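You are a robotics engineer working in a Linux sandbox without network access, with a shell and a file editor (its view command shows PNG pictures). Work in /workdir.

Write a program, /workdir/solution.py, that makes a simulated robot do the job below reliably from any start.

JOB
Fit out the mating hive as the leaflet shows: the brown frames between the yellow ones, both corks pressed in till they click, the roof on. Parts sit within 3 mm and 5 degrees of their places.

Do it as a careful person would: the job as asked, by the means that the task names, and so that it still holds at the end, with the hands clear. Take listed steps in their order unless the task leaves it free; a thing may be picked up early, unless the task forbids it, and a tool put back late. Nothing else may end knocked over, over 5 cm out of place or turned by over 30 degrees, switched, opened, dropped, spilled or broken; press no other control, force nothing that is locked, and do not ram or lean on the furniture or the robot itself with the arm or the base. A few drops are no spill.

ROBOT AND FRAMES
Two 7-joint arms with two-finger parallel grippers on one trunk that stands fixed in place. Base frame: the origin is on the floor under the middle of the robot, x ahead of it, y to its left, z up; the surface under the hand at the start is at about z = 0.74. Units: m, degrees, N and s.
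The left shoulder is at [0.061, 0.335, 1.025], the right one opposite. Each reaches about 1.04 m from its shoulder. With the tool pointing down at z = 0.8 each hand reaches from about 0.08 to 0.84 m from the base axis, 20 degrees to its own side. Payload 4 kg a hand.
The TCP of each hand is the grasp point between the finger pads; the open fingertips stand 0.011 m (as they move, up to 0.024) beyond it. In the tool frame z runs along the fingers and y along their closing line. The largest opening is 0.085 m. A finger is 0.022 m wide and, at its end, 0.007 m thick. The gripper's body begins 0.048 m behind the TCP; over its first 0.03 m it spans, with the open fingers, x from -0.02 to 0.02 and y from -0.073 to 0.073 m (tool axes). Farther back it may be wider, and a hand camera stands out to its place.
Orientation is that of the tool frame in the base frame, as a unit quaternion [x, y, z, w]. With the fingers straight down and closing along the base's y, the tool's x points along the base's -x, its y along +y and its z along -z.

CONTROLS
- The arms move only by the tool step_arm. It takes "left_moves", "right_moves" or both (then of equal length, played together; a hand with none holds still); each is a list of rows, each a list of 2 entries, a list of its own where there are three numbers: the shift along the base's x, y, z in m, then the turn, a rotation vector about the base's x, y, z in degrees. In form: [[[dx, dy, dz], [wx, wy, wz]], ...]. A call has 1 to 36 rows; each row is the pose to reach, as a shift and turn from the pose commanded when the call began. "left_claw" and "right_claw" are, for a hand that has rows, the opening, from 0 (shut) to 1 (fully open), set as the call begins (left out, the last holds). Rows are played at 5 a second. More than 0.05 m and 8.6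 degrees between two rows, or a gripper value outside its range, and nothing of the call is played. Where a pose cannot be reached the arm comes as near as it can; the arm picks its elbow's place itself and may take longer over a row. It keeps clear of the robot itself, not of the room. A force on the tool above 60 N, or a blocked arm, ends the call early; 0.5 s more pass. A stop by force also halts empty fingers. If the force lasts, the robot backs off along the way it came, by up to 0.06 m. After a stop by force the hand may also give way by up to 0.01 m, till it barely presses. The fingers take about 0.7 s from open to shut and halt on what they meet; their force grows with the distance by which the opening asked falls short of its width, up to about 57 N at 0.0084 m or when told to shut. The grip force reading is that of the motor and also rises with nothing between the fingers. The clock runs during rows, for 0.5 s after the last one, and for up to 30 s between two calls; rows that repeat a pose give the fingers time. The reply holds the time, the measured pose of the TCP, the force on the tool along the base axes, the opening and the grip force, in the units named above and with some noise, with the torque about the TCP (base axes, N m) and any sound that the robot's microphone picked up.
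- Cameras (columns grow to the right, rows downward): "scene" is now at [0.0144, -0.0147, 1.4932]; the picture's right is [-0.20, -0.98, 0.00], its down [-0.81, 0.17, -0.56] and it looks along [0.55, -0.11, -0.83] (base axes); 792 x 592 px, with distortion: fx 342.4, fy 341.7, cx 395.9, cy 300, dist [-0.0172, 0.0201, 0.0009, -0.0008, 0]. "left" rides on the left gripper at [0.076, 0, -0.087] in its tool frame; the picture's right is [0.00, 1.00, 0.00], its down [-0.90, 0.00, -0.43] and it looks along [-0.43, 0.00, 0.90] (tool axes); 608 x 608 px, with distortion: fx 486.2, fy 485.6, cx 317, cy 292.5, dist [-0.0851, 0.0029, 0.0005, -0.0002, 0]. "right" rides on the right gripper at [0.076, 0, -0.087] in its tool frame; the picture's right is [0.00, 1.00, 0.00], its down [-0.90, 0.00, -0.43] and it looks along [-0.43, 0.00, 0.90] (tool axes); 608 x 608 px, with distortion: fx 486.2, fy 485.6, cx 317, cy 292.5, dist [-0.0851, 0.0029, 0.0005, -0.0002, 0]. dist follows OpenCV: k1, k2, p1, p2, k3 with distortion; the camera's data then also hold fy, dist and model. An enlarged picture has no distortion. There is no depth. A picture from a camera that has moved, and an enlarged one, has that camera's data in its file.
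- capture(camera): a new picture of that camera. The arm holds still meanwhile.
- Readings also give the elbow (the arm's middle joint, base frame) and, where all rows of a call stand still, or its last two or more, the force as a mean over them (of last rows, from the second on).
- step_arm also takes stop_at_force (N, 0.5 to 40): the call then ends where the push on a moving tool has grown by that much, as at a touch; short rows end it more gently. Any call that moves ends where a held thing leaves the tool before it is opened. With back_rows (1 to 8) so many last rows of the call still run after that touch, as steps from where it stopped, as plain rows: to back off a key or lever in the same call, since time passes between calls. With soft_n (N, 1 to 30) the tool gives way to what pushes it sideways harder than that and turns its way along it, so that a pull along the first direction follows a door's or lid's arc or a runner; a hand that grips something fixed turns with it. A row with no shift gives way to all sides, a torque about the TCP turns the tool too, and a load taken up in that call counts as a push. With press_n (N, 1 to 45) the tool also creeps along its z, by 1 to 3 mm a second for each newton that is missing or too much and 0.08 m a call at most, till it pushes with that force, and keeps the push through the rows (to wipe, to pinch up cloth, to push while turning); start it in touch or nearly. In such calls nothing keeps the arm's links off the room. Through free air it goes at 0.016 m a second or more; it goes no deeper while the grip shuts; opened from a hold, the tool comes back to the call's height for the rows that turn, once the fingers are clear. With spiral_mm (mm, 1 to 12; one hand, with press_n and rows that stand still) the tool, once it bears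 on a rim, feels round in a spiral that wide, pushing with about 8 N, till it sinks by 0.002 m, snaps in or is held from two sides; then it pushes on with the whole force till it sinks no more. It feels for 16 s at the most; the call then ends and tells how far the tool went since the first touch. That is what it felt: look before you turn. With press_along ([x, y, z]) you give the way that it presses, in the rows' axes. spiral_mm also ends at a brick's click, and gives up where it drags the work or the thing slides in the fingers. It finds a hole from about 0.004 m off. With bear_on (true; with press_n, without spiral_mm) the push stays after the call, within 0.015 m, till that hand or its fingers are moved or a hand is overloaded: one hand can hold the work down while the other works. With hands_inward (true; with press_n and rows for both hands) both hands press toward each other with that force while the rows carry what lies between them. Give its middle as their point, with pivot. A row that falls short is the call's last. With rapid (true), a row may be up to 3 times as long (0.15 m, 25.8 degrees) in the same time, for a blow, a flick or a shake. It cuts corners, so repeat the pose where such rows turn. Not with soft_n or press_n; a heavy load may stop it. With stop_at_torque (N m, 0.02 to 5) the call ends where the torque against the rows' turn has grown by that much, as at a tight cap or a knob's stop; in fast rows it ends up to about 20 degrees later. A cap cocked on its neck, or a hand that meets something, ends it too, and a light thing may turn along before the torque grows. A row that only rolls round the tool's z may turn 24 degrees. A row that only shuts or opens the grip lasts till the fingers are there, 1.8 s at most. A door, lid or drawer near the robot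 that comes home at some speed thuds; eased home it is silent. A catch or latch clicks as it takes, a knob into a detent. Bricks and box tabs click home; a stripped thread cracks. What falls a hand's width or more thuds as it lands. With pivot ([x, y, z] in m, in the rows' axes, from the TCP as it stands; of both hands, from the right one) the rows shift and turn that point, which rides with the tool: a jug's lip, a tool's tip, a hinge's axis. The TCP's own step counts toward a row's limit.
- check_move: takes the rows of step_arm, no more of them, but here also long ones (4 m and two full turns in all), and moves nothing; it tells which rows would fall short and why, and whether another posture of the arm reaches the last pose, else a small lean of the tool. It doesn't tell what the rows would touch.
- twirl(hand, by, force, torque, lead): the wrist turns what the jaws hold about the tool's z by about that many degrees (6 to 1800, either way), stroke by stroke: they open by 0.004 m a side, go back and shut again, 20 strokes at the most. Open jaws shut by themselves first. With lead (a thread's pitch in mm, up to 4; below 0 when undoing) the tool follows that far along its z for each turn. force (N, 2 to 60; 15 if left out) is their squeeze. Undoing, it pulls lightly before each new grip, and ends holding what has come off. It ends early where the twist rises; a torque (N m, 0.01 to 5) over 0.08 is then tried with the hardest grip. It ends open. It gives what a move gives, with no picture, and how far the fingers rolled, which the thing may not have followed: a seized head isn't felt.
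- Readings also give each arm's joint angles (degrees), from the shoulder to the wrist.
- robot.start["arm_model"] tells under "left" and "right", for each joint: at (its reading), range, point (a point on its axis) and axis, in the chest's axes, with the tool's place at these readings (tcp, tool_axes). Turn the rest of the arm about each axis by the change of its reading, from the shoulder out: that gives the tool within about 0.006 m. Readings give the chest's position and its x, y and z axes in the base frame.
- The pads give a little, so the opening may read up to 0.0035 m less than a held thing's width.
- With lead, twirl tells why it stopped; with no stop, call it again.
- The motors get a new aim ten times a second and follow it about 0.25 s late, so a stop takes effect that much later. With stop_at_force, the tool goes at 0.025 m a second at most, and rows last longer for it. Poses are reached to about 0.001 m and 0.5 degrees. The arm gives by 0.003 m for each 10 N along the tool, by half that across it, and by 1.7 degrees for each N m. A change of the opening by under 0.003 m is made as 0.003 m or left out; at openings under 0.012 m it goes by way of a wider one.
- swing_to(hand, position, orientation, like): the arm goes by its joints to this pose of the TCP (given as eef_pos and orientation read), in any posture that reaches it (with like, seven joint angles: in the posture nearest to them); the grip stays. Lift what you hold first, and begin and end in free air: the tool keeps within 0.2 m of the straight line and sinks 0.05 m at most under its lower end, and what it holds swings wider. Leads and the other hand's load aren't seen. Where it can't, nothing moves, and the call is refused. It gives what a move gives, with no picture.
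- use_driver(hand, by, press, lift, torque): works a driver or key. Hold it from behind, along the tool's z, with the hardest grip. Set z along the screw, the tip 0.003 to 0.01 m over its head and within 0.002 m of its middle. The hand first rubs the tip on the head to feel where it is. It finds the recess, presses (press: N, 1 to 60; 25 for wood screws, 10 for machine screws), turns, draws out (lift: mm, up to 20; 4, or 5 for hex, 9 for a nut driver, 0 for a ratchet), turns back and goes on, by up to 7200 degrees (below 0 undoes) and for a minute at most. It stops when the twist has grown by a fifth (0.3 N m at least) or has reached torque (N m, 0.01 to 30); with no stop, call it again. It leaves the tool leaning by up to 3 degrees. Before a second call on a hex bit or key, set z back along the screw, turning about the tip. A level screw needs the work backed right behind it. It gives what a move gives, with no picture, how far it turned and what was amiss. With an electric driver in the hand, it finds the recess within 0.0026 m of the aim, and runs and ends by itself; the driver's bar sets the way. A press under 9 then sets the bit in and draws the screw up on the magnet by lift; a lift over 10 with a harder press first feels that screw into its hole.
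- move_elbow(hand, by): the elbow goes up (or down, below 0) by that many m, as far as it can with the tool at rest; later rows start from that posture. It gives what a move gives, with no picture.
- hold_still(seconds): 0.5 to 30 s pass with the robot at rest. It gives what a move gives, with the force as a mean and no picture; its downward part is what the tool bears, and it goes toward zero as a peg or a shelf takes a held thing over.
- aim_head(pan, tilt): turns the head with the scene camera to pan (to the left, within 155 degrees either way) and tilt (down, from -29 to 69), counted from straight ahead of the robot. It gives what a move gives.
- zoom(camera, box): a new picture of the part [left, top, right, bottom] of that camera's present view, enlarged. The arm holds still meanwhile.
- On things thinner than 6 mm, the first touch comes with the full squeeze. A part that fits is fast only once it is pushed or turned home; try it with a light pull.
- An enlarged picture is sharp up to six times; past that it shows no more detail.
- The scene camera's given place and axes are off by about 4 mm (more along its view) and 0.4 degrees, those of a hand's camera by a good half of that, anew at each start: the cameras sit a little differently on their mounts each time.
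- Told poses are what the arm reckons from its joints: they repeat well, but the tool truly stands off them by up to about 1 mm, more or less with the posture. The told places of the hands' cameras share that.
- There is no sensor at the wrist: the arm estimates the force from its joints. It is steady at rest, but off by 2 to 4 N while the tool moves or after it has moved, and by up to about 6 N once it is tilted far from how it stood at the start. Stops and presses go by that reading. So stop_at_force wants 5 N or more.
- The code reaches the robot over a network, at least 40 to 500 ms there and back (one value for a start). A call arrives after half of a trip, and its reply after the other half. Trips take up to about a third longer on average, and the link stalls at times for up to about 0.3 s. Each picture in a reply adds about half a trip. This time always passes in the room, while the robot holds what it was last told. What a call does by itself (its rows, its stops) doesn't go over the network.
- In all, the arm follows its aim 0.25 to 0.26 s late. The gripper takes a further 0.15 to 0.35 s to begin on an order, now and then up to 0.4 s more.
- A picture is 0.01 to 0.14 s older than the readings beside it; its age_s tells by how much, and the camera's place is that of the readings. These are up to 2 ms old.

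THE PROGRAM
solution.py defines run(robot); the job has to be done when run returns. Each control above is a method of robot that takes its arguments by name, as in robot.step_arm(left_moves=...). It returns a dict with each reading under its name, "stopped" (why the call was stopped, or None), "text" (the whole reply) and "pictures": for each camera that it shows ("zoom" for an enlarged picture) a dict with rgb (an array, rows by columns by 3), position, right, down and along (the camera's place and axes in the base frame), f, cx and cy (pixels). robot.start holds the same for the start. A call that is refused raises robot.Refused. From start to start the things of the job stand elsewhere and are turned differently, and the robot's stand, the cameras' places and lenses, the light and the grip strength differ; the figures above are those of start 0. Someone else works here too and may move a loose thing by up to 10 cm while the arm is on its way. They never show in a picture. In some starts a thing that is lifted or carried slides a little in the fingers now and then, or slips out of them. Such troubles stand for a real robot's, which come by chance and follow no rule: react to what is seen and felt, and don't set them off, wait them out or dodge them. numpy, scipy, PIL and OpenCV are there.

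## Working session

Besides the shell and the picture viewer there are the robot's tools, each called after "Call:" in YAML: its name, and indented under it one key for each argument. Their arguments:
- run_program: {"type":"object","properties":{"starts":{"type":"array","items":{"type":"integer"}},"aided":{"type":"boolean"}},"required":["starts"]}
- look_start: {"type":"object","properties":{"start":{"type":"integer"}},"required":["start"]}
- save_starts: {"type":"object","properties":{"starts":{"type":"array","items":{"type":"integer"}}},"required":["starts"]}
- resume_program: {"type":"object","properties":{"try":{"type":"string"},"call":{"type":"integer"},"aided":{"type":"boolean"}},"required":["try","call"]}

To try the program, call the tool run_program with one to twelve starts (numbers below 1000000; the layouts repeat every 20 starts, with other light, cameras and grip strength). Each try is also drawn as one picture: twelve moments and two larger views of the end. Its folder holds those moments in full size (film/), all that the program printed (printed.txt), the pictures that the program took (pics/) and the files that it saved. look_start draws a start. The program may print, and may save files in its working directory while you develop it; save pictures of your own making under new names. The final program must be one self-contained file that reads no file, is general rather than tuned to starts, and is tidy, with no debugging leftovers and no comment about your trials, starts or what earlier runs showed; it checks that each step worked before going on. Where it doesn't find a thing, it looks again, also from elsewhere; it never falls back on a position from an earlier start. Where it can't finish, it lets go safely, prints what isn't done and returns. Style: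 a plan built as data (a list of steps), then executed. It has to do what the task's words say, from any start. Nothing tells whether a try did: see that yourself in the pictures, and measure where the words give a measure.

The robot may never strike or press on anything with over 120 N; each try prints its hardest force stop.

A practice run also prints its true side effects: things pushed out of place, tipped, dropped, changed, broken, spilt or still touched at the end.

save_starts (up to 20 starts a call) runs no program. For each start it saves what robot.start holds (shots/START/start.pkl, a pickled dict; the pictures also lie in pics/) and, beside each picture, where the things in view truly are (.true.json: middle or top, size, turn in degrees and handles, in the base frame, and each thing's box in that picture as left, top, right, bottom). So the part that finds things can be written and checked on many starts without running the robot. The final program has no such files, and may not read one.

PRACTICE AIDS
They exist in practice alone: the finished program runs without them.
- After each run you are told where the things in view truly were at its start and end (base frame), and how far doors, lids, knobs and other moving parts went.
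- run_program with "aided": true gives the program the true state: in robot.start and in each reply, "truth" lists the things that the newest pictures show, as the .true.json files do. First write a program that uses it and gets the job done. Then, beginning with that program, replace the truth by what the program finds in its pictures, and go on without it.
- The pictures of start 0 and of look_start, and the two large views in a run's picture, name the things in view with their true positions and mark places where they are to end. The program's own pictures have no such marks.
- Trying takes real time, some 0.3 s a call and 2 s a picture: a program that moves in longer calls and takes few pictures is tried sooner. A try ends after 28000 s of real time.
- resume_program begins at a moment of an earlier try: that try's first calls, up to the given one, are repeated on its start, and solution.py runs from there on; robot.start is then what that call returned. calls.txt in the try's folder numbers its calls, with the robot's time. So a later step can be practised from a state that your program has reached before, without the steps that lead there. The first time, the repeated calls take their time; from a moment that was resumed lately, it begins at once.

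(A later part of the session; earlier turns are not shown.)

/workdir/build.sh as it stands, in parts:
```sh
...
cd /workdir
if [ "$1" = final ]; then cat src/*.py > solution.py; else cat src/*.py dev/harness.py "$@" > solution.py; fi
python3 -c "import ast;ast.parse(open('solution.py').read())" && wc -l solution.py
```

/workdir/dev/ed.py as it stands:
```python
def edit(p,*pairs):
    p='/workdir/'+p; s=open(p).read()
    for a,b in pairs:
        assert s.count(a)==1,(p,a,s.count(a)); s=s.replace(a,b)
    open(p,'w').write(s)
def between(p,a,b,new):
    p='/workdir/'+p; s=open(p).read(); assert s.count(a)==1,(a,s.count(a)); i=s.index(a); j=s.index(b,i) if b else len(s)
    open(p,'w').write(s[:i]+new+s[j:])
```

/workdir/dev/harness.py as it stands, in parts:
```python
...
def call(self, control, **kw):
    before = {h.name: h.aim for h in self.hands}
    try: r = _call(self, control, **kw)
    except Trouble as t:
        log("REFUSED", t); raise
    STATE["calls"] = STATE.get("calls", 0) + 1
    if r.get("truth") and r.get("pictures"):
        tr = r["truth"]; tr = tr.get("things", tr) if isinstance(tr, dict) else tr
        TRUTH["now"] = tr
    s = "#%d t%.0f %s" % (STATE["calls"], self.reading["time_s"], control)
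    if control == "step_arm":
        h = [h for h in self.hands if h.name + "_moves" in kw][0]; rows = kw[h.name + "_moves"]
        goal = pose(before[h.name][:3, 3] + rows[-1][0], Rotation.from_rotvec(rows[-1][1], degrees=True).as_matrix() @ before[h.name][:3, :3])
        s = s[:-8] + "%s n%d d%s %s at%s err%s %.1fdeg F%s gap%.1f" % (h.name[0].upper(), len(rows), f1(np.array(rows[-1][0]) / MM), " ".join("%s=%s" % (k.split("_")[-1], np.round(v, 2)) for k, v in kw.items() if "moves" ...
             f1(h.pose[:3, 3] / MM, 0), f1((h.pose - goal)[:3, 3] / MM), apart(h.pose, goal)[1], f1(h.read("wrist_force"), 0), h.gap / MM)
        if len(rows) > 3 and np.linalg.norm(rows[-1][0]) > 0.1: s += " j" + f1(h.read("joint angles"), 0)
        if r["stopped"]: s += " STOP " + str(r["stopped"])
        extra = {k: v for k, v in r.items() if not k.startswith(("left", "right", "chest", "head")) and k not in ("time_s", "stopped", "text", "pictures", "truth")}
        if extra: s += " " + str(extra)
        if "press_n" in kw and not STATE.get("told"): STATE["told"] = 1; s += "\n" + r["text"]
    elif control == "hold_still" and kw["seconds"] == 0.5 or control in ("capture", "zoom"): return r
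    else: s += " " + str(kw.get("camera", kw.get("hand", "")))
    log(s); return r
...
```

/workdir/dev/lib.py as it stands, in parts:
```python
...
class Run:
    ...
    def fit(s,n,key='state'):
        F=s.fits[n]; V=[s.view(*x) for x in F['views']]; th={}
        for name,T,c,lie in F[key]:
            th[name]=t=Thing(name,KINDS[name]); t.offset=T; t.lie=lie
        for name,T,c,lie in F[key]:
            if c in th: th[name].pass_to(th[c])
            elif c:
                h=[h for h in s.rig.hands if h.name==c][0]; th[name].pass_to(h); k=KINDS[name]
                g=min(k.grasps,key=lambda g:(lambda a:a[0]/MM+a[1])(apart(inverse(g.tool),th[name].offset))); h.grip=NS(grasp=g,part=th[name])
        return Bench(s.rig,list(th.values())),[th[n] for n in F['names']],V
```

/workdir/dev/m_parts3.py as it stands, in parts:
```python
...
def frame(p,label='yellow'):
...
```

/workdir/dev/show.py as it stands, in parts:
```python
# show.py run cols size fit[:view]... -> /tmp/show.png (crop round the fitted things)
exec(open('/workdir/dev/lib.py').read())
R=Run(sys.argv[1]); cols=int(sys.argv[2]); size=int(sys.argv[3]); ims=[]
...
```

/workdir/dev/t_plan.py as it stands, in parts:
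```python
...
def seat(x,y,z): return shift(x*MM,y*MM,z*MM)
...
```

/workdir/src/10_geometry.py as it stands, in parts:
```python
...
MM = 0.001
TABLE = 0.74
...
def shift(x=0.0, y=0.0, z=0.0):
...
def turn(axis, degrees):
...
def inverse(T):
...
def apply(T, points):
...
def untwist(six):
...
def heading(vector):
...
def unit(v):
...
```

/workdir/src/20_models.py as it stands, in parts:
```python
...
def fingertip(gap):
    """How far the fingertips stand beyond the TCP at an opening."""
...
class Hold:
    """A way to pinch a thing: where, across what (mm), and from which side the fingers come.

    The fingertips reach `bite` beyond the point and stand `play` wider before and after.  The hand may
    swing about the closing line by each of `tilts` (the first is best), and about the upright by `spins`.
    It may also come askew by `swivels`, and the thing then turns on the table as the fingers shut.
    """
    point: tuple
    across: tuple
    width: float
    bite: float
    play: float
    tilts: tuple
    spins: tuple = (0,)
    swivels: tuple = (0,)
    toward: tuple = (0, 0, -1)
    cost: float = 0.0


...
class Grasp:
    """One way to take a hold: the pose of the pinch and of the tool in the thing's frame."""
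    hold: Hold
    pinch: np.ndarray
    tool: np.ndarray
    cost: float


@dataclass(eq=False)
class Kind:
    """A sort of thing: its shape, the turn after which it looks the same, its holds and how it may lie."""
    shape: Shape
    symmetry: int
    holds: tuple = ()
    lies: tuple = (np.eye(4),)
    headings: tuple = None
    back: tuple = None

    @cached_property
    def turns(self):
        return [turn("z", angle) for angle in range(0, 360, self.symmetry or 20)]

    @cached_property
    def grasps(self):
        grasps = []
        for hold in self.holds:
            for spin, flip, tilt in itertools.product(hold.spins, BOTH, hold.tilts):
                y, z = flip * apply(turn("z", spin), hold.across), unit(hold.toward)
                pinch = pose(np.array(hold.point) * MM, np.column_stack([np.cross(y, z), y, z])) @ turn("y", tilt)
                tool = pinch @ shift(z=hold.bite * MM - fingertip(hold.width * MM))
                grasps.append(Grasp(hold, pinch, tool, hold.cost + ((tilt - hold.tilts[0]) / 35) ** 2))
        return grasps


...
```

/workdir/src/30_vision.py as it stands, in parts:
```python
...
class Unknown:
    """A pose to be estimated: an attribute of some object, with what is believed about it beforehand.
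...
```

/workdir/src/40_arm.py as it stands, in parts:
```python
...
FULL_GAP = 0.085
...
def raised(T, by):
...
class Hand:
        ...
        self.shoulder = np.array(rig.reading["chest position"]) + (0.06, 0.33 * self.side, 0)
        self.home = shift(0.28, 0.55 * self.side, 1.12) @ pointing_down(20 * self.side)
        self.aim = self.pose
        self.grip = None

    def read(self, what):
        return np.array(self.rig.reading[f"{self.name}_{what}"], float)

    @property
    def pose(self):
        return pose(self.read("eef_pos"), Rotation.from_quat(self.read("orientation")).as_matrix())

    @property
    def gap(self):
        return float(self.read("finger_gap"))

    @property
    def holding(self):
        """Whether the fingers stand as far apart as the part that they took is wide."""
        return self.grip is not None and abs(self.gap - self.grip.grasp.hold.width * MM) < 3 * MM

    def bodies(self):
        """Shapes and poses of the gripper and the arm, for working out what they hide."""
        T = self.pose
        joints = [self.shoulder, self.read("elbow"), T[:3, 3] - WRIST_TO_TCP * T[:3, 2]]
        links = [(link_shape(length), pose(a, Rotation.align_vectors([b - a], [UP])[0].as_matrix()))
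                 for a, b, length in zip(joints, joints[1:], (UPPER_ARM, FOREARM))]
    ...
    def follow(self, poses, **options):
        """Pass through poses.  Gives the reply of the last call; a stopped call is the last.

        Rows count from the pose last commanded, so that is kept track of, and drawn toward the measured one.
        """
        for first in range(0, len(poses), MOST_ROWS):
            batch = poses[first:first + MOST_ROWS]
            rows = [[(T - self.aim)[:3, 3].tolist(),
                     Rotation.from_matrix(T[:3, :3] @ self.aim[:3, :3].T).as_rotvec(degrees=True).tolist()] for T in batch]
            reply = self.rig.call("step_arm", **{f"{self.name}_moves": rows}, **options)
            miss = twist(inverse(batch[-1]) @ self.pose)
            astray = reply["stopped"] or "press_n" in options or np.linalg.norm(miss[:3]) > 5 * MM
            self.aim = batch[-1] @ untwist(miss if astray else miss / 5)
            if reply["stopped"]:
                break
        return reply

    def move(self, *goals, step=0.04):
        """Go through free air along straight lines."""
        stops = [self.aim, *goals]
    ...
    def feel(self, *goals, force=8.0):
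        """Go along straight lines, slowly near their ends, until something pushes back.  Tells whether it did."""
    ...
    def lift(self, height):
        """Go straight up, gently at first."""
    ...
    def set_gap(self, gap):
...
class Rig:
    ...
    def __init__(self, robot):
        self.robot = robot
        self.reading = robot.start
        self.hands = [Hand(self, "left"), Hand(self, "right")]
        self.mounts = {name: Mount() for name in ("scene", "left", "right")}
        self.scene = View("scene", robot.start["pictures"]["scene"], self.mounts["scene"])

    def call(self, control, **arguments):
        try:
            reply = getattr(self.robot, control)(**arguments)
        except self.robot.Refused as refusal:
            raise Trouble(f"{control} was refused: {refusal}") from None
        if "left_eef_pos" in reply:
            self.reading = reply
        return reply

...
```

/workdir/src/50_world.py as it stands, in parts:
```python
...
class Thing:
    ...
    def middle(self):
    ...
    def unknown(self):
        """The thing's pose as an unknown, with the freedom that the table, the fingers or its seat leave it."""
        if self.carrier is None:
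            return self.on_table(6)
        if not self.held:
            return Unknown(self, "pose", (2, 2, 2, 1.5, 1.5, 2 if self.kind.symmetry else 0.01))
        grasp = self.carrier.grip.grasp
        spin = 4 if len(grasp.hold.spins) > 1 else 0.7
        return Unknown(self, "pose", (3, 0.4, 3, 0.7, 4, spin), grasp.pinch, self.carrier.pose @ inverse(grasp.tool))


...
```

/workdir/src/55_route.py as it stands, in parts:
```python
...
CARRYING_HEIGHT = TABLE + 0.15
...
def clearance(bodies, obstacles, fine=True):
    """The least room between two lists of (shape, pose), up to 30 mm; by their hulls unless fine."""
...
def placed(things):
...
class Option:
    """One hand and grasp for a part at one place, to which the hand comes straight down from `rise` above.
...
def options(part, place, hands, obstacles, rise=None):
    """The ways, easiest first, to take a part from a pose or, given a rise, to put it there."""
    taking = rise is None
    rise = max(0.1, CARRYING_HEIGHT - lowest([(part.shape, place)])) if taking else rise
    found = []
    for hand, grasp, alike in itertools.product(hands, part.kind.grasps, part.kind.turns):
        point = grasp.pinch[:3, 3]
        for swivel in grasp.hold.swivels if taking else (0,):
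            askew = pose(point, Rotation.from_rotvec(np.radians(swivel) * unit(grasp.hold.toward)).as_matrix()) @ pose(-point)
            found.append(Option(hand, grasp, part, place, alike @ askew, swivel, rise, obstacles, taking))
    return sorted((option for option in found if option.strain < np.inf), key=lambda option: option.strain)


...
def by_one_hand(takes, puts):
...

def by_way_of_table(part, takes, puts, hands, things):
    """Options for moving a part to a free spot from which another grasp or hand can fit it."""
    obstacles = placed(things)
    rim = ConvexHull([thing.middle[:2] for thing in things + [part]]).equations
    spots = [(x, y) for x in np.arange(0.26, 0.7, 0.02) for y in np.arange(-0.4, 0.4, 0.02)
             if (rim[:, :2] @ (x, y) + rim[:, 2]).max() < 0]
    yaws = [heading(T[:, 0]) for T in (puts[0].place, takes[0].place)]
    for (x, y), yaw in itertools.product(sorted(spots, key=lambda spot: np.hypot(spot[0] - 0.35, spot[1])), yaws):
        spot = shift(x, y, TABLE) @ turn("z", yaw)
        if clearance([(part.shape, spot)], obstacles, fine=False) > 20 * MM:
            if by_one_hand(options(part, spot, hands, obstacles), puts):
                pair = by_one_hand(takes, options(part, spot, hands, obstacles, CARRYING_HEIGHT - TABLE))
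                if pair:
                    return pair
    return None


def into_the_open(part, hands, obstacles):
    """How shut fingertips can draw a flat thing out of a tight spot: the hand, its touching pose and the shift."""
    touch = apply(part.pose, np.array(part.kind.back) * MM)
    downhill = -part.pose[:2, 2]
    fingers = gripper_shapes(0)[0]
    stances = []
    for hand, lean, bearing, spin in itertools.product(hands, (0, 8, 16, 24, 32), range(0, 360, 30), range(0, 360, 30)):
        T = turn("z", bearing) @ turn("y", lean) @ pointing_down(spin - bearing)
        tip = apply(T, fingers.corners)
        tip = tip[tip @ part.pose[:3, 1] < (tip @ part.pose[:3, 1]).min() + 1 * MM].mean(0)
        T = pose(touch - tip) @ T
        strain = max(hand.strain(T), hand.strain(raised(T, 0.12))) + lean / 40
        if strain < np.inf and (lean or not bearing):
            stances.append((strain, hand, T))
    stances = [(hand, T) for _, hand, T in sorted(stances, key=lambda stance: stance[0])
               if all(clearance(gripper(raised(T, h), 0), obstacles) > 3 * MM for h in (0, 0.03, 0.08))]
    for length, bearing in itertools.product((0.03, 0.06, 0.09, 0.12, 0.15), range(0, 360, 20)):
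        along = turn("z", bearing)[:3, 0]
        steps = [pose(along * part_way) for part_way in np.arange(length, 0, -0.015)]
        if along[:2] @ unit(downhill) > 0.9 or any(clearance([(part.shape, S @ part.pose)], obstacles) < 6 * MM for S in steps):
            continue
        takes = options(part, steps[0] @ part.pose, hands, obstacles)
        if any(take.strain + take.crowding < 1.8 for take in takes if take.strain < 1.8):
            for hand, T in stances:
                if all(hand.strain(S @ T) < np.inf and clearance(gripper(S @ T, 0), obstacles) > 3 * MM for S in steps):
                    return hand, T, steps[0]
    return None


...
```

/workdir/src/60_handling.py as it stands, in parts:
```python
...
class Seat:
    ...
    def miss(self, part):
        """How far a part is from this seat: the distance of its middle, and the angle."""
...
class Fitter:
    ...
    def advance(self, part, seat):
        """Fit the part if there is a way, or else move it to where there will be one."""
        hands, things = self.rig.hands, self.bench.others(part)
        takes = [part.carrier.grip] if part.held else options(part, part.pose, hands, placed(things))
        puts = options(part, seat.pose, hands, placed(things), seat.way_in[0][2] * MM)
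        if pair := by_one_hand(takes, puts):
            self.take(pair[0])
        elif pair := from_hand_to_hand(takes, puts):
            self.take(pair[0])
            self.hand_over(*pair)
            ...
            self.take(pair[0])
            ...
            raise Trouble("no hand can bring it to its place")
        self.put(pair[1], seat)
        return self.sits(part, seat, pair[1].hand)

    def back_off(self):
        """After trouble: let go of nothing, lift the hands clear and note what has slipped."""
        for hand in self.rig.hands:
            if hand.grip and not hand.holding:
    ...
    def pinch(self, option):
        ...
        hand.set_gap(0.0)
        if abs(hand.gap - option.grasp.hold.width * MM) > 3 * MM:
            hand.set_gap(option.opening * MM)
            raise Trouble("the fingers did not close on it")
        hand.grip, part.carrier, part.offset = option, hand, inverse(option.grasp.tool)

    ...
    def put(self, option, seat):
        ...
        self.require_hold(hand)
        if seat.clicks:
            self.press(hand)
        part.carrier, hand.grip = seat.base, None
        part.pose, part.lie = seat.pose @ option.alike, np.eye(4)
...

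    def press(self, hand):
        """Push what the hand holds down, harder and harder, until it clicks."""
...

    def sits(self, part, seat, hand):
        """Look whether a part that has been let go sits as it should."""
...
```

```bash
cd /workdir && export OMP_NUM_THREADS=1 OPENBLAS_NUM_THREADS=1 && sed -n '/===== second yellow/,$p' runs/009_start1/log.txt | sed -n '/===== crown/q;p' | cut -c1-170 | tail -22; sed -n '/===== crown/,/===== second cork/p' runs/009_start1/log.txt | grep -v "tol4" | cut -c1-200 | tail -75 | grep -v "^left\|^right\|^chest"; sed -n '/===== entrance/,$p' runs/009_start0/log.txt | head -24 | cut -c1-170
```

```text
#224 t487 L n1 d(0.0,0.0,0.0) claw=0.35 at(461,54,964) err(-0.1,0.3,0.1) 0.1deg F(-1,-0,0) gap29.5
#225 t489 L n8 d(102.9,196.7,44.7)  at(564,250,1009) err(0.5,-0.2,-0.2) 0.3deg F(-0,0,-0) gap29.5 j(0,30,-15,74,8,76,-19)
   fit90 tol1.5 frame holder 0.58 mv0.3/0.2 e(-0.7,1.0,0.4)/0.3 | second yellow frame 0.74 mv0.5/0.1 e(0.1,1.0,0.3)/0.3
#228 t498 L n33 d(-0.1,-0.1,-104.9) force=8.0 at(564,250,904) err(0.3,-0.0,0.2) 0.2deg F(-2,-0,1) gap29.5 j(-0,36,-15,85,10,60,-21)
   fit91 tol1.5 frame holder 0.58 mv0.2/0.2 e(-0.6,1.1,0.6)/0.4 | second yellow frame 0.67 mv0.4/0.1 e(-0.3,1.0,0.4)/0.2
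#231 t504 L n16 d(-0.4,0.0,-25.0) force=8.0 at(564,250,878) err(0.2,-0.2,-0.7) 0.2deg F(1,0,1) gap29.5
#232 t505 L n1 d(0.0,0.0,0.0) claw=0.0 at(563,250,879) err(-0.3,-0.1,0.4) 0.2deg F(-1,0,1) gap19.9
#233 t508 L n11 d(0.0,0.0,129.5)  at(563,249,1009) err(-0.4,-0.8,0.4) 0.1deg F(-2,1,0) gap19.9 j(0,30,-15,74,8,76,-19)
  > put left tilt 0 strain 0.2 crowd 2.0 drop 4 swivel 0
#234 t511 L n10 d(-90.3,-302.8,-9.3)  at(473,-54,999) err(-0.3,-0.4,-0.6) 0.2deg F(-1,1,2) gap19.9 j(35,38,-16,62,10,81,-56)
   fit92 tol1.5 second yellow frame 0.59 mv0.3/0.2 e(0.0,0.0,0.6)/0.4 inhand(0.1,0.1,-0.3,0.0,-0.1,0.0)
   fit93 tol1.5 hive 0.74 mv0.2/0.0 e(0.1,0.6,0.2)/-0.5
   fit94 tol0.8 hive 0.74 mv0.1/0.0 e(0.0,0.7,0.2)/-0.5 | second yellow frame 0.59 mv0.1/0.0 e(0.1,0.0,0.6)/0.4 inhand(0.1,0.1,-0.3,0.1,-0.1,0.0)
#238 t521 L n34 d(0.0,0.3,-101.4) force=8.0 at(473,-53,898) err(0.2,-0.3,-0.1) 0.5deg F(1,1,1) gap19.9 j(34,43,-16,73,12,66,-58)
   fit95 tol1.5 second yellow frame 0.59 mv0.1/0.1 e(0.5,-0.0,0.8)/0.4 inhand(0.1,0.0,-0.4,-0.1,-0.1,0.0)
   fit96 tol1.5 hive 0.74 mv0.3/0.0 e(0.1,0.5,0.4)/-0.5
   fit97 tol0.8 hive 0.74 mv0.0/0.0 e(0.1,0.6,0.4)/-0.5 | second yellow frame 0.59 mv0.2/0.0 e(0.5,-0.0,0.6)/0.4 inhand(0.1,0.1,-0.2,-0.0,-0.1,0.0)
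#242 t526 L n13 d(0.1,-0.1,-15.2) force=8.0 at(473,-53,882) err(0.1,0.3,-0.0) 0.3deg F(-1,-1,0) gap19.9
#243 t528 L n1 d(0.0,0.0,0.0) claw=0.28 at(473,-53,883) err(0.0,0.3,0.1) 0.2deg F(-1,-0,1) gap23.6
#244 t530 L n9 d(0.0,0.0,80.0)  at(473,-53,963) err(-0.1,-0.4,0.3) 0.2deg F(-2,1,-1) gap23.6
   fit98 tol1.5 hive 0.73 mv0.4/0.0 e(0.4,0.7,0.2)/0.5 | second yellow frame 0.58 mv0.6/0.2 e(0.2,0.9,0.6)/-0.5
===== done second yellow frame True miss 0.4 mm 0.2 deg
#250 t540 R n1 d(0.0,0.0,0.0) claw=0.35 at(280,-550,1120) err(-0.2,0.0,0.0) 0.0deg F(1,-3,1) gap29.5
#251 t544 R n15 d(386.1,182.8,-190.8)  at(666,-366,928) err(-0.3,0.7,-0.5) 0.3deg F(-1,-3,2) gap29.5 j(-21,53,-45,57,34,82,68)
   fit99 tol1.5 crown board 0.81 mv0.9/0.1 e(1.2,0.1,-0.0)/0.1
#254 t553 R n36 d(0.1,-1.0,-123.5) force=8.0 at(666,-368,806) err(-0.0,-0.3,0.6) 0.2deg F(-0,-2,-0) gap29.5 j(-22,60,-41,66,38,66,64)
#255 t554 R n1 d(0.0,0.0,-1.6) force=8.0 at(666,-368,804) err(0.1,-0.3,-0.3) 0.2deg F(-1,-2,-0) gap29.5
   fit100 tol1.5 crown board 0.80 mv0.1/0.0 e(1.3,0.1,0.1)/0.1
#258 t560 R n16 d(0.1,0.1,-24.9) force=8.0 at(666,-368,778) err(-0.6,-0.2,-0.9) 0.2deg F(1,-3,-0) gap29.5
#259 t561 R n1 d(0.0,0.0,0.0) claw=0.0 at(666,-368,780) err(-0.3,-0.2,0.9) 0.2deg F(1,-2,2) gap13.9
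#260 t564 R n12 d(0.0,0.0,150.1)  at(666,-368,930) err(-0.0,0.4,0.8) 0.1deg F(0,-3,-2) gap13.9 j(-21,53,-45,57,34,82,68)
  > put right tilt 0 strain 0.0 crowd 0.0 drop 0 swivel 0
#261 t570 R n23 d(-195.1,338.3,3.9)  at(471,-30,933) err(0.0,-0.2,-0.4) 0.2deg F(0,-1,-2) gap13.9 j(32,33,-7,83,4,64,-123)
   fit101 tol1.5 crown board 0.79 mv0.6/0.3 e(0.3,0.1,-0.2)/-0.4 inhand(0.0,-0.2,0.6,-0.2,-0.1,0.0)
   fit102 tol1.5 hive 0.72 mv0.3/0.1 e(0.6,0.5,-0.1)/0.5
   fit103 tol0.8 hive 0.72 mv0.3/0.0 e(0.9,0.6,-0.0)/0.5 | crown board 0.79 mv0.0/0.0 e(0.3,0.1,-0.2)/-0.4 inhand(0.0,-0.2,0.6,-0.2,-0.1,0.0)
#265 t576 R n16 d(0.1,-0.0,-21.5) force=8.0 at(471,-30,911) err(0.3,0.0,-0.2) 0.3deg F(1,-1,0) gap13.9
   fit104 tol1.5 crown board 0.82 mv0.1/0.0 e(0.8,0.5,0.3)/-0.4 inhand(-0.0,-0.2,0.6,-0.3,-0.2,0.0)
   fit105 tol1.5 hive 0.73 mv0.5/0.3 e(1.2,0.7,0.3)/0.5
   fit106 tol0.8 hive 0.73 mv0.2/0.0 e(1.2,0.8,0.4)/0.5 | crown board 0.82 mv0.1/0.0 e(0.8,0.5,0.2)/-0.4 inhand(-0.0,-0.2,0.7,-0.3,-0.2,0.0)
#269 t580 R n8 d(0.8,0.2,-8.0) force=8.0 at(472,-30,904) err(0.1,-0.4,0.0) 0.2deg F(-0,-3,1) gap13.9
#270 t582 R n1 d(0.0,0.0,0.0) claw=0.21 at(472,-30,904) err(-0.0,-0.3,0.1) 0.1deg F(-0,-2,1) gap18.0
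#271 t584 R n9 d(0.0,0.0,80.0)  at(472,-30,984) err(0.5,-0.1,0.2) 0.1deg F(-1,-1,-0) gap18.0
   fit107 tol1.5 hive 0.73 mv0.4/0.0 e(1.6,0.7,0.4)/0.5 | crown board 0.79 mv0.7/0.2 e(1.6,0.3,-0.1)/-0.4
===== done crown board True miss 0.5 mm 0.2 deg
===== first cork
  > take right tilt 0 strain 0.1 crowd 0.0 drop 0 swivel 0
#275 t589 R n1 d(0.0,0.0,0.0) claw=0.55 at(472,-29,984) err(0.2,0.4,0.1) 0.1deg F(-2,-1,-0) gap47.3
#276 t591 R n7 d(-181.7,42.0,-58.2)  at(290,13,925) err(-0.5,0.1,-0.0) 0.2deg F(0,-2,0) gap47.3 j(43,23,-17,103,8,56,-114)
   fit108 tol1.5 first cork 0.67 mv0.4/0.1 e(0.3,0.9,-0.1)
#279 t601 R n36 d(-0.0,0.3,-123.6) force=8.0 at(290,12,802) err(-0.2,-0.5,0.2) 0.3deg F(0,-2,1) gap47.3 j(46,36,-14,111,14,35,-119)
#280 t602 R n1 d(0.0,0.1,-1.5) force=8.0 at(290,12,800) err(-0.3,-0.6,-0.7) 0.3deg F(1,-3,-0) gap47.3
   fit109 tol1.5 first cork 0.67 mv0.5/0.2 e(0.0,0.8,-0.5)
#283 t607 R n16 d(-0.2,0.1,-25.3) force=8.0 at(290,13,775) err(0.1,-0.0,0.1) 0.3deg F(0,-2,1) gap47.3
#284 t609 R n1 d(0.0,0.0,0.0) claw=0.0 at(290,13,775) err(-0.3,0.1,0.3) 0.3deg F(0,-2,-0) gap32.4
#285 t612 R n12 d(0.0,0.0,150.0)  at(290,13,926) err(-0.1,0.1,0.5) 0.2deg F(1,-1,1) gap32.4 j(43,23,-18,103,8,55,-115)
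  > put right tilt 0 strain 0.0 crowd 0.4 drop 0 swivel 0
#286 t615 R n12 d(173.5,35.7,9.3)  at(464,48,934) err(0.2,-0.1,-0.2) 0.2deg F(0,-2,1) gap32.4 j(26,42,-32,72,22,72,-32)
   fit110 tol1.5 first cork 0.58 mv1.0/1.6 e(0.6,-0.0,-0.1) inhand(-0.8,0.0,0.5,0.1,-1.6,-0.0)
   fit111 tol1.5 hive 0.73 mv0.1/0.0 e(1.5,0.7,0.4)/0.5 | crown board 0.76 mv0.4/0.1 e(1.4,0.3,0.3)/-0.4
   fit112 tol0.8 hive 0.72 mv0.1/0.0 e(1.4,0.8,0.4)/0.5 | crown board 0.76 mv0.1/0.0 e(1.3,0.4,0.2)/-0.4 | first cork 0.58 mv0.6/0.4 e(1.0,0.2,0.4) inhand(-0.3,0.1,0.0,0.1,-1.2,-0.0)
#290 t622 R n16 d(-0.3,0.2,-20.7) force=8.0 at(464,48,913) err(0.3,-0.5,-0.6) 0.3deg F(1,-2,1) gap32.4
   fit113 tol1.5 first cork 0.57 mv0.7/0.1 e(0.2,0.4,-0.4) inhand(-0.8,0.0,0.6,0.0,-1.3,-0.0)
   fit114 tol1.5 hive 0.72 mv0.3/0.0 e(1.3,0.5,0.3)/0.5 | crown board 0.76 mv0.4/0.1 e(1.3,0.1,-0.1)/-0.4
   fit115 tol0.8 hive 0.72 mv0.0/0.0 e(1.3,0.5,0.3)/0.5 | crown board 0.76 mv0.0/0.0 e(1.3,0.1,-0.1)/-0.4 | first cork 0.57 mv0.3/0.1 e(0.4,0.5,-0.2) inhand(-0.6,0.0,0.4,0.0,-1.2,0.0)
#294 t627 R n12 d(0.1,-0.1,-14.3) force=8.0 at(464,48,902) err(0.3,-0.5,2.7) 0.3deg F(0,-1,2) gap32.4 STOP stopped in row 12 (right hand): the force on the tool changed by as much as was asked; the co
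#295 t630 R n10 d(0.0,0.0,0.0) n=18 along=[ 0  0 -1] at(464,49,902) err(0.3,0.8,-0.5) 0.2deg F(-3,-5,18) gap32.4
time_s: 629.8
head pan, tilt: [-0.1, 54.1]
#296 t632 R n10 d(0.0,0.0,0.0) n=30 along=[ 0  0 -1] at(464,49,901) err(0.0,0.1,-0.1) 0.4deg F(-5,-7,30) gap32.4
#297 t635 R n10 d(0.0,0.0,0.0) n=45 along=[ 0  0 -1] at(464,50,896) err(0.6,0.4,-5.0) 0.2deg F(-7,-12,44) gap32.9 {'heard': 'snap'}
#298 t637 R n1 d(0.0,0.0,0.0) claw=0.44 at(466,49,896) err(1.0,-0.4,-0.0) 0.2deg F(-1,-2,0) gap37.2
#299 t640 R n8 d(0.0,0.0,80.0)  at(463,49,948) err(-1.5,-0.7,-28.1) 0.7deg F(-1,-2,-1) gap37.6
   fit116 tol1.5 hive 0.67 mv0.6/0.3 e(1.2,0.9,-0.2)/0.5 | crown board 0.76 mv0.6/0.2 e(0.9,0.9,-0.0)/-0.5 | first cork 0.66 mv1.2/0.9 e(0.9,0.5,-0.2)
===== done first cork True miss 0.9 mm 1.0 deg
===== second cork
===== entrance gate
  > take left tilt 40 strain 2.3 crowd 0.0 drop 0 swivel -12
#35 t96 L n1 d(0.0,0.0,0.0) claw=0.78 at(280,550,1120) err(0.2,-0.2,-0.1) 0.5deg F(-0,1,-1) gap67.3
#36 t100 L n20 d(508.3,-415.6,-205.2)  at(788,134,915) err(0.5,-0.5,0.2) 0.1deg F(0,-2,0) gap67.3 j(4,64,15,37,-54,78,-89)
   fit16 tol1.5 entrance gate 0.75 mv2.4/0.1 e(1.5,1.8,0.7)/0.2
#39 t110 L n36 d(1.4,1.9,-123.5) force=8.0 at(790,136,791) err(-0.0,-0.5,-0.2) 0.1deg F(0,0,-0) gap67.3 j(4,72,14,42,-58,69,-79)
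#40 t111 L n1 d(0.0,0.1,-1.5) force=8.0 at(790,137,789) err(-0.0,0.5,-0.5) 0.1deg F(1,0,-0) gap67.3
   fit17 tol1.5 entrance gate 0.66 mv0.2/0.2 e(1.4,1.9,0.7)/0.3
#43 t117 L n16 d(-0.2,-0.0,-24.9) force=8.0 at(789,136,764) err(-0.1,-0.0,-0.3) 0.4deg F(2,1,1) gap67.3
#44 t119 L n1 d(0.0,0.0,0.0) claw=0.0 at(790,136,766) err(0.5,-0.0,0.9) 0.3deg F(0,1,3) gap52.8
#45 t122 L n12 d(0.0,0.0,150.0)  at(789,136,915) err(-0.2,-0.3,0.1) 0.3deg F(1,0,-0) gap52.8 j(4,64,15,38,-54,77,-89)
#46 t126 L n13 d(-369.4,-98.1,127.2)  at(420,39,1042) err(-0.4,0.6,-0.0) 0.3deg F(2,-2,-2) gap52.8 j(5,19,2,116,-69,67,-51)
   fit18 tol1.5 entrance gate 0.28 mv1.4/1.3 e(1.7,1.3,-0.3)/7.8 inhand(-0.5,-0.3,1.4,0.0,1.2,0.5)
   fit19 tol4 entrance gate 0.28 mv1.5/1.4 e(1.8,1.2,-0.3)/7.7 inhand(-0.5,-0.3,1.5,-0.1,1.2,0.7)
   fit20 tol4 entrance gate 0.28 mv3.6/1.4 e(1.7,1.2,-0.3)/7.7 inhand(-0.5,-0.3,1.5,-0.1,1.3,0.7)
   fit21 tol4 entrance gate 0.28 mv2.2/5.8 e(1.8,1.2,-0.3)/7.7 inhand(-0.5,-0.3,1.5,-0.1,1.3,0.7)
   fit22 tol4 entrance gate 0.28 mv1.5/8.3 e(1.8,1.2,-0.3)/7.7 inhand(-0.5,-0.3,1.5,-0.1,1.2,0.7)
   fit23 tol4 entrance gate 0.28 mv5.5/1.4 e(1.7,1.2,-0.3)/7.7 inhand(-0.5,-0.3,1.5,-0.1,1.3,0.7)
   fit24 tol4 entrance gate 0.28 mv4.9/1.4 e(1.8,1.2,-0.3)/7.7 inhand(-0.5,-0.3,1.5,-0.1,1.2,0.7)
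   fit25 tol4 entrance gate 0.28 mv3.8/12.8 e(1.8,1.2,-0.3)/7.7 inhand(-0.5,-0.3,1.5,-0.1,1.2,0.7)
   fit26 tol4 entrance gate 0.28 mv4.2/15.3 e(1.8,1.2,-0.3)/7.7 inhand(-0.5,-0.3,1.5,-0.1,1.2,0.7)
PRINT entrance gate: it cannot be made out between the fingers
  > take left tilt 40 strain 2.3 crowd 0.0 drop 0 swivel -12
   fit27 tol1.5 entrance gate 0.28 mv1.6/1.3 e(1.8,1.2,-0.2)/7.7 inhand(-0.6,-0.2,1.6,0.0,1.2,0.6)
```

View /workdir/runs/009_start1/film.png

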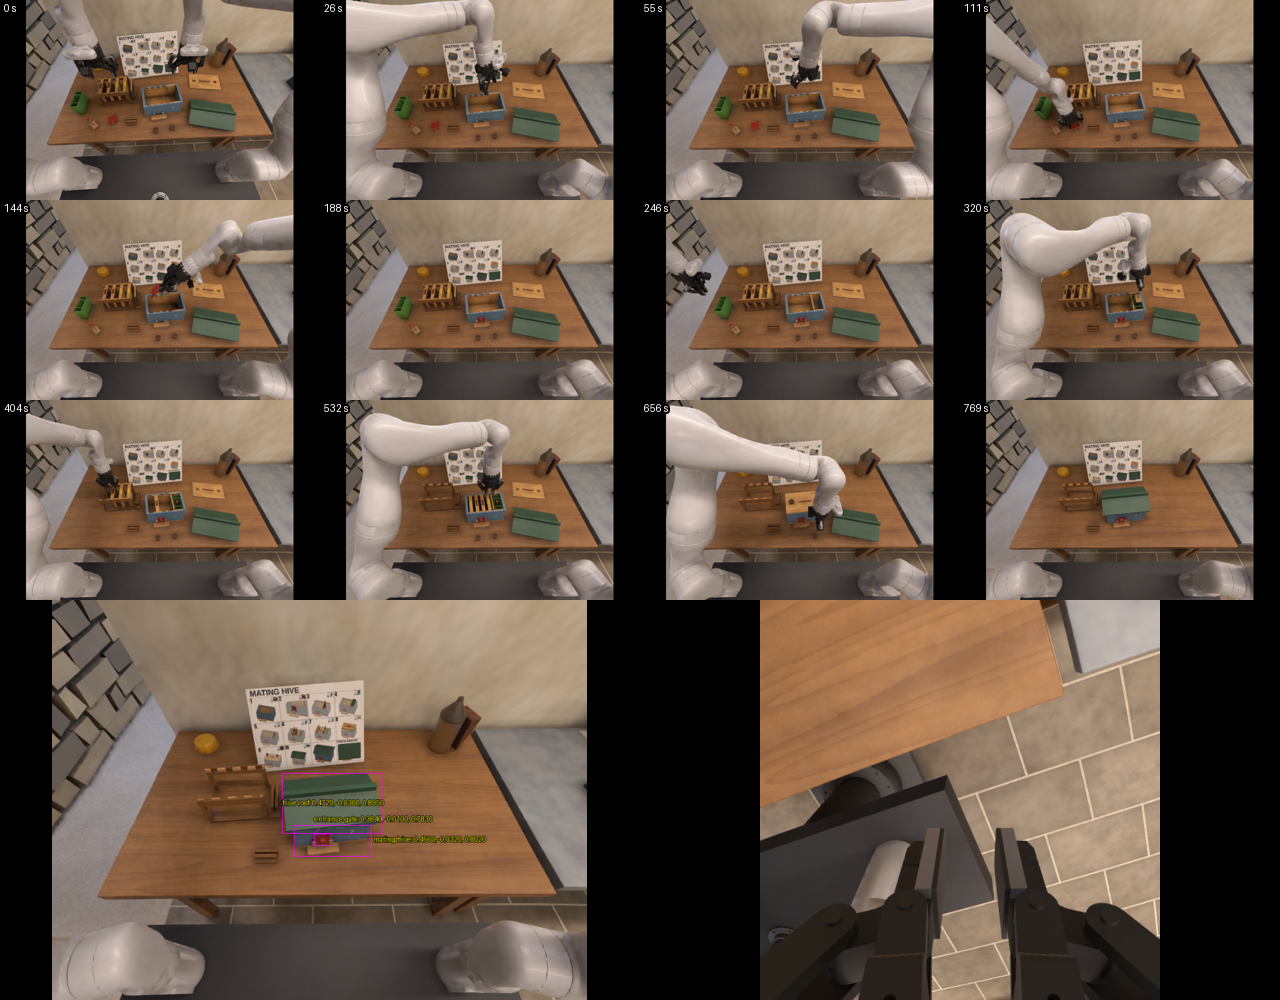

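```bash
cd /workdir && for r in 009_start1 009_start3; do sed -n '/===== first cork/,$p' runs/$r/log.txt | grep -B1 -A5 "n=18" | grep "^#" | cut -c1-330; done; grep -A22 "n=18" runs/009_start1/log.txt | grep -v "^#\|   fit\|joint\|elbow" | head -18; sed -n '/===== roof/,$p' runs/009_start3/log.txt | cut -c1-190 | grep -v tol4; grep "===== done\|STOP" runs/009_start[13]/log.txt | cut -c1-100 | cut -d: -f2- | paste -sd' ' | sed 's/===== done//g'
```

```text
#294 t627 R n12 d(0.1,-0.1,-14.3) force=8.0 at(464,48,902) err(0.3,-0.5,2.7) 0.3deg F(0,-1,2) gap32.4 STOP stopped in row 12 (right hand): the force on the tool changed by as much as was asked; the commanded pose now lies on the row's line, as far along as the tool got {'stopped in row 12 (right hand)': "the force on the tool ch
#295 t630 R n10 d(0.0,0.0,0.0) n=18 along=[ 0  0 -1] at(464,49,902) err(0.3,0.8,-0.5) 0.2deg F(-3,-5,18) gap32.4
#324 t691 L n12 d(0.0,-0.0,-14.4) force=8.0 at(481,-109,901) err(-0.0,-0.4,2.6) 0.3deg F(-2,-0,5) gap31.9
#325 t693 L n10 d(0.0,0.0,0.0) n=18 along=[ 0  0 -1] at(481,-109,901) err(0.1,-0.4,1.9) 0.4deg F(-4,2,18) gap31.9
#326 t696 L n10 d(0.0,0.0,0.0) n=30 along=[ 0  0 -1] at(481,-109,901) err(0.0,-0.1,-0.3) 0.4deg F(-7,5,30) gap31.9
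#327 t699 L n10 d(0.0,0.0,0.0) n=45 along=[ 0  0 -1] at(481,-109,900) err(-0.0,0.1,-1.0) 0.3deg F(-12,10,44) gap31.9 {'heard': 'snap'}
#328 t701 L n1 d(0.0,0.0,0.0) claw=0.44 at(482,-109,899) err(0.4,-0.2,-1.2) 0.2deg F(-1,-1,0) gap37.6
#329 t703 L n7 d(0.0,0.0,80.0)  at(480,-108,950) err(-0.9,0.8,-29.9) 1.0deg F(-2,0,-2) gap37.2
#296 t677 L n12 d(-0.2,-0.0,-14.2) force=8.0 at(465,-152,901) err(-0.0,-0.4,2.7) 0.4deg F(-1,2,5) gap32.0
#297 t680 L n10 d(0.0,0.0,0.0) n=18 along=[ 0  0 -1] at(465,-152,901) err(0.4,-0.3,1.9) 0.4deg F(-4,6,18) gap32.0
#324 t736 L n12 d(0.0,-0.0,-14.3) force=8.0 at(469,6,901) err(-0.1,-0.4,2.6) 0.3deg F(-1,2,5) gap32.4
#325 t738 L n10 d(0.0,0.0,0.0) n=18 along=[ 0  0 -1] at(470,6,901) err(0.1,-0.3,1.9) 0.4deg F(-4,5,18) gap32.4
#326 t741 L n10 d(0.0,0.0,0.0) n=30 along=[ 0  0 -1] at(469,6,900) err(-0.1,0.4,-1.1) 0.1deg F(-7,7,30) gap32.4 {'heard': 'snap'}
#327 t744 L n10 d(0.0,0.0,0.0) n=45 along=[ 0  0 -1] at(471,5,896) err(1.1,-1.1,-4.2) 0.4deg F(-10,10,46) gap32.8
#328 t746 L n1 d(0.0,0.0,0.0) claw=0.44 at(471,5,895) err(0.9,-0.0,-0.4) 0.2deg F(0,1,1) gap37.1
#329 t749 L n7 d(0.0,0.0,80.0)  at(469,6,949) err(-1.5,0.8,-26.5) 0.9deg F(0,1,-0) gap36.7
time_s: 629.8
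left_eef_pos: [0.2798, 0.5498, 1.1204]
left_orientation: [0.985, 0.172, -0.001, -0.001]
left_wrist_force: [-1.9, -0.8, 1.4]
left_mean force: [-1.91, -0.85, 1.35]
left_moment: [-0.02, -0.25, -0.06]
left_finger_gap: 0.0236
left_grip_force: 0.1
right_eef_pos: [0.4639, 0.049, 0.9015]
right_orientation: [0.973, 0.228, 0.011, -0.002]
right_wrist_force: [-3.3, -5.0, 17.7]
right_mean force: [-2.78, -4.58, 16.17]
right_moment: [0.18, -0.02, -0.1]
right_finger_gap: 0.0324
right_grip_force: 50.8
chest position: [-0.0005, -0.0002, 1.0247]
chest axes: [[1.0, 0.0, 0.0003], [0.0, 1.0, 0.0001], [-0.0003, -0.0001, 1.0]]
--
===== roof
  > take right tilt 0 strain 0.1 crowd 0.0 drop 0 swivel 0
#333 t756 L n18 d(-189.3,544.4,171.0)  at(280,551,1120) err(-0.1,0.8,0.2) 0.3deg F(-0,1,0) gap36.7 j(-18,-1,27,94,0,87,25)
#334 t758 swing_to left
#335 t759 R n1 d(0.0,0.0,0.0) claw=0.38 at(280,-550,1120) err(0.0,0.2,-0.1) 0.1deg F(1,1,-0) gap32.0
#336 t763 R n16 d(81.4,171.3,-135.0)  at(361,-378,986) err(0.0,0.1,0.5) 0.4deg F(3,-1,-1) gap32.0 j(-54,8,-50,113,7,62,92)
   fit143 tol1.5 roof 0.65 mv2.2/0.2 e(-0.3,0.2,0.7)/-0.0
#339 t773 R n36 d(-1.6,1.5,-123.4) force=8.0 at(360,-377,861) err(-0.0,-0.3,-0.3) 0.3deg F(1,1,-1) gap32.0 j(-41,22,-41,127,23,38,74)
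#340 t774 R n1 d(-0.0,0.1,-1.4) force=8.0 at(360,-377,861) err(-0.0,-0.5,0.6) 0.3deg F(2,0,-1) gap32.0
   fit144 tol1.5 roof 0.68 mv0.6/0.1 e(0.2,0.3,0.9)/-0.0
#343 t780 R n16 d(0.6,0.2,-24.9) force=8.0 at(361,-377,836) err(0.4,-0.3,0.3) 0.2deg F(1,0,-1) gap32.0
#344 t781 R n1 d(0.0,0.0,0.0) claw=0.0 at(360,-377,836) err(0.1,-0.3,0.3) 0.2deg F(-0,1,-0) gap15.8
#345 t784 R n12 d(0.0,0.0,149.8)  at(360,-377,985) err(-0.0,0.1,-0.1) 0.1deg F(1,2,-3) gap15.8 j(-53,7,-48,113,6,62,92)
  > put right tilt 0 strain 0.0 crowd 0.0 drop 0 swivel 0
#346 t790 R n25 d(106.1,303.2,18.8)  at(466,-73,1004) err(-0.2,0.2,-0.5) 0.2deg F(-0,-0,-4) gap15.8 j(18,27,-22,81,10,73,-132)
   fit145 tol1.5 roof 0.72 mv0.9/0.4 e(0.4,-0.0,-0.2)/0.3 inhand(0.4,0.1,0.7,-0.1,0.2,-0.3)
   fit146 tol1.5 hive 0.70 mv0.4/0.2 e(0.1,-0.4,0.2)/-0.1
   fit147 tol0.8 hive 0.70 mv0.3/0.0 e(-0.1,-0.4,0.3)/-0.1 | roof 0.72 mv0.1/0.0 e(0.4,-0.0,-0.3)/0.3 inhand(0.4,0.1,0.8,-0.1,0.2,-0.3)
#350 t797 R n18 d(0.7,0.1,-29.9) force=8.0 at(467,-74,974) err(0.1,-0.4,-0.1) 0.2deg F(-1,-0,-3) gap15.8
   fit148 tol1.5 roof 0.69 mv0.3/0.2 e(-0.1,-0.2,0.2)/-0.1 inhand(0.5,0.1,0.5,-0.1,-0.0,-0.3)
   fit149 tol1.5 hive 0.73 mv0.2/0.1 e(-0.1,-0.4,0.1)/-0.1
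   fit150 tol0.8 hive 0.73 mv0.3/0.0 e(0.2,-0.4,0.1)/-0.1 | roof 0.69 mv0.0/0.0 e(-0.1,-0.2,0.1)/-0.1 inhand(0.5,0.1,0.5,-0.1,-0.0,-0.3)
#354 t804 R n17 d(0.1,0.3,-24.9) force=8.0 at(467,-74,950) err(-0.2,-0.4,0.6) 0.1deg F(1,0,-1) gap15.8
#355 t806 R n1 d(0.0,0.0,0.0) claw=0.24 at(468,-73,949) err(0.2,-0.1,-0.3) 0.1deg F(1,1,-1) gap20.5
#356 t808 R n9 d(0.0,0.0,80.0)  at(467,-73,1030) err(-0.3,0.1,0.7) 0.1deg F(0,0,-2) gap20.5
   fit151 tol1.5 hive 0.73 mv0.3/0.0 e(0.0,-0.7,0.1)/-0.1 | roof 0.69 mv0.6/0.1 e(-0.1,-0.2,0.4)/-0.1
===== done roof True miss 0.3 mm 0.1 deg
#360 t815 R n16 d(-187.2,-476.7,90.8)  at(279,-550,1119) err(-0.8,-0.3,-0.6) 0.3deg F(-1,-0,-1) gap20.5 j(-36,-1,9,94,0,87,25)
#361 t816 swing_to right
PRINT The hive is fitted out.
cpu 61 s
 entrance gate True miss 1.4 mm 2.0 deg  queen grid True miss 0.4 mm 0.4 deg  feeder True miss 0.6 mm 0.4 deg  float True miss 1.4 mm 0.9 deg  first brown frame True miss 0.3 mm 0.3 deg  second brown frame True miss 0.2 mm 0.2 deg  first yellow frame True miss 0.3 mm 0.3 deg  second yellow frame True miss 0.4 mm 0.2 deg  crown board True miss 0.5 mm 0.2 deg #294 t627 R n12 d(0.1,-0.1,-14.3) force=8.0 at(464,48,902) err(0.3,-0.5,2.7)  first cork True miss 0.9 mm 1.0 deg  second cork True miss 0.6 mm 1.1 deg  roof True miss 0.6 mm 0.1 deg  entrance gate True miss 1.4 mm 2.0 deg  queen grid True miss 0.3 mm 0.0 deg  feeder True miss 0.5 mm 1.2 deg  float True miss 1.4 mm 1.0 deg  first brown frame True miss 0.3 mm 0.2 deg  second brown frame True miss 0.3 mm 0.4 deg  first yellow frame True miss 0.7 mm 0.2 deg  second yellow frame True miss 0.5 mm 0.3 deg  crown board True miss 0.6 mm 0.2 deg  first cork True miss 0.9 mm 0.8 deg  second cork True miss 0.8 mm 0.3 deg  roof True miss 0.3 mm 0.1 deg
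```

```bash
cd /workdir && python3 - <<'EOF'
exec(open('dev/ed.py').read())
edit('src/20_models.py',('''    tool: np.ndarray
    cost: float

''','''    tool: np.ndarray
    cost: float

    def askew(self, degrees):
        """A turn of the hand about the pinch, in the thing's frame."""
        point = self.pinch[:3, 3]
        return pose(point, Rotation.from_rotvec(np.radians(degrees) * unit(self.hold.toward)).as_matrix()) @ pose(-point)

'''),('and the thing then turns on the table as the fingers shut.','and the thing then turns most of the way as the fingers shut.'))
edit('src/55_route.py',('''        point = grasp.pinch[:3, 3]
''',''),('''            askew = pose(point, Rotation.from_rotvec(np.radians(swivel) * unit(grasp.hold.toward)).as_matrix()) @ pose(-point)
            found.append(Option(hand, grasp, part, place, alike @ askew, swivel''','''            found.append(Option(hand, grasp, part, place, alike @ grasp.askew(swivel), swivel'''),
('''    @cached_property
    def strain(self):''','''    @property
    def in_hand(self):
        """The part's pose in the tool's frame once the fingers have shut."""
        return inverse(self.grasp.askew(np.clip(self.swivel, -8, 8)) @ self.grasp.tool)

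    def spans(self, gap):
        """Whether shut fingers that stand so far apart have the part between them."""
        return -2.5 < gap / MM - self.grasp.hold.width < 2.5 + min(abs(self.swivel), 12) / 2

    @cached_property
    def strain(self):'''))
between('src/55_route.py','def by_way_of_table','def into_the_open','''def free_spots(part, yaws, things):
    """Upright poses on the table, in among the things, where there is room for a part; the nearest first."""
    rim = ConvexHull([thing.middle[:2] for thing in things + [part]]).equations
    spots = [(x, y) for x in np.arange(0.26, 0.7, 0.02) for y in np.arange(-0.4, 0.4, 0.02)
             if (rim[:, :2] @ (x, y) + rim[:, 2]).max() < 0]
    for (x, y), yaw in itertools.product(sorted(spots, key=lambda spot: np.hypot(spot[0] - 0.35, spot[1])), yaws):
        spot = shift(x, y, TABLE) @ turn("z", yaw)
        if clearance([(part.shape, spot)], placed(things), fine=False) > 20 * MM:
            yield spot


def by_way_of_table(part, takes, puts, hands, things):
    """Options for moving a part to a free spot from which another grasp or hand can fit it."""
    for spot in free_spots(part, [heading(T[:, 0]) for T in (puts[0].place, takes[0].place)], things):
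        if by_one_hand(options(part, spot, hands, placed(things)), puts):
            if pair := by_one_hand(takes, options(part, spot, hands, placed(things), CARRYING_HEIGHT - TABLE)):
                return pair
    return None


''')
edit('src/40_arm.py',('''        return self.grip is not None and abs(self.gap - self.grip.grasp.hold.width * MM) < 3 * MM
''','''        return self.grip is not None and self.grip.spans(self.gap)
'''),('''    @property
    def holding''','''    @property
    def force(self):
        return np.linalg.norm(self.read("wrist_force"))

    @property
    def holding'''),
('''            astray = reply["stopped"] or "press_n" in options or np.linalg.norm(miss[:3]) > 5 * MM
            self.aim = batch[-1] @ untwist(miss if astray else miss / 5)
            if reply["stopped"]:
                break
''','''            if reply["stopped"]:
                self.aim = self.pose
                break
            trust = 0.0 if self.force > 7 else 1.0 if np.linalg.norm(miss[:3]) > 5 * MM else 0.2
            self.aim = batch[-1] @ untwist(trust * miss)
'''),('''        if "left_eef_pos" in reply:
''','''        self.sounds += str(reply.get("heard", ""))
        if "left_eef_pos" in reply:
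'''),('''        self.reading = robot.start
''','''        self.reading = robot.start
        self.sounds = ""
'''))
edit('src/50_world.py',('''        grasp = self.carrier.grip.grasp
        spin = 4 if len(grasp.hold.spins) > 1 else 0.7
        return Unknown(self, "pose", (3, 0.4, 3, 0.7, 4, spin), grasp.pinch, self.carrier.pose @ inverse(grasp.tool))
''','''        grip = self.carrier.grip
        skew = 5 if grip.swivel else 0.7
        spin = 4 if len(grip.grasp.hold.spins) > 1 else skew
        return Unknown(self, "pose", (3, 0.4, 3, skew, 4, spin), grip.grasp.pinch, self.carrier.pose @ grip.in_hand)
'''))
edit('src/60_handling.py',('''        if abs(hand.gap - option.grasp.hold.width * MM) > 3 * MM:
''','''        if not option.spans(hand.gap):
'''),('option, hand, inverse(option.grasp.tool)','option, hand, option.in_hand'),
('''        if seat.clicks:
            self.press(hand)
''',''),
('''        self.put(pair[1], seat)
        return self.sits(part, seat, pair[1].hand)
''','''        self.put(pair[1], seat)
        if seat.clicks:
            self.sits(part, seat, pair[1].hand)
            self.press(part, pair[1])
        return self.sits(part, seat, pair[1].hand)
'''))
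between('src/60_handling.py','    def press(self','    def sits','''    def press(self, part, option):
        """Push a part down with shut fingertips, harder and harder, until it clicks."""
        hand = option.hand
        hand.set_gap(0.0)
        top = apply(part.pose, (0, 0, part.shape.high[2]))
        touch = pose(top, hand.aim[:3, :3]) @ shift(z=-fingertip(0.0))
        hand.move(raised(touch, 12 * MM), step=0.02)
        self.rig.sounds = ""
        hand.feel(raised(touch, -8 * MM))
        for _ in range(12):
            if "snap" in self.rig.sounds or "click" in self.rig.sounds or hand.force > 50:
                break
            hand.follow([raised(hand.aim, -depth * MM) for depth in (1, 2, 2)])
        hand.lift((touch - hand.aim)[2, 3] + 0.06)
        hand.set_gap(FULL_GAP)

''')
edit('dev/harness.py',('''k not in ("time_s", "stopped", "text", "pictures", "truth")}''','''k not in ("time_s", "stopped", "text", "pictures", "truth") and not k.startswith("stopped")}'''))
edit('dev/lib.py',('h.grip=NS(grasp=g,part=th[name])','h.grip=NS(grasp=g,part=th[name],swivel=0,in_hand=inverse(g.tool))'))
EOF
./build.sh
```

```text
1897 solution.py
```

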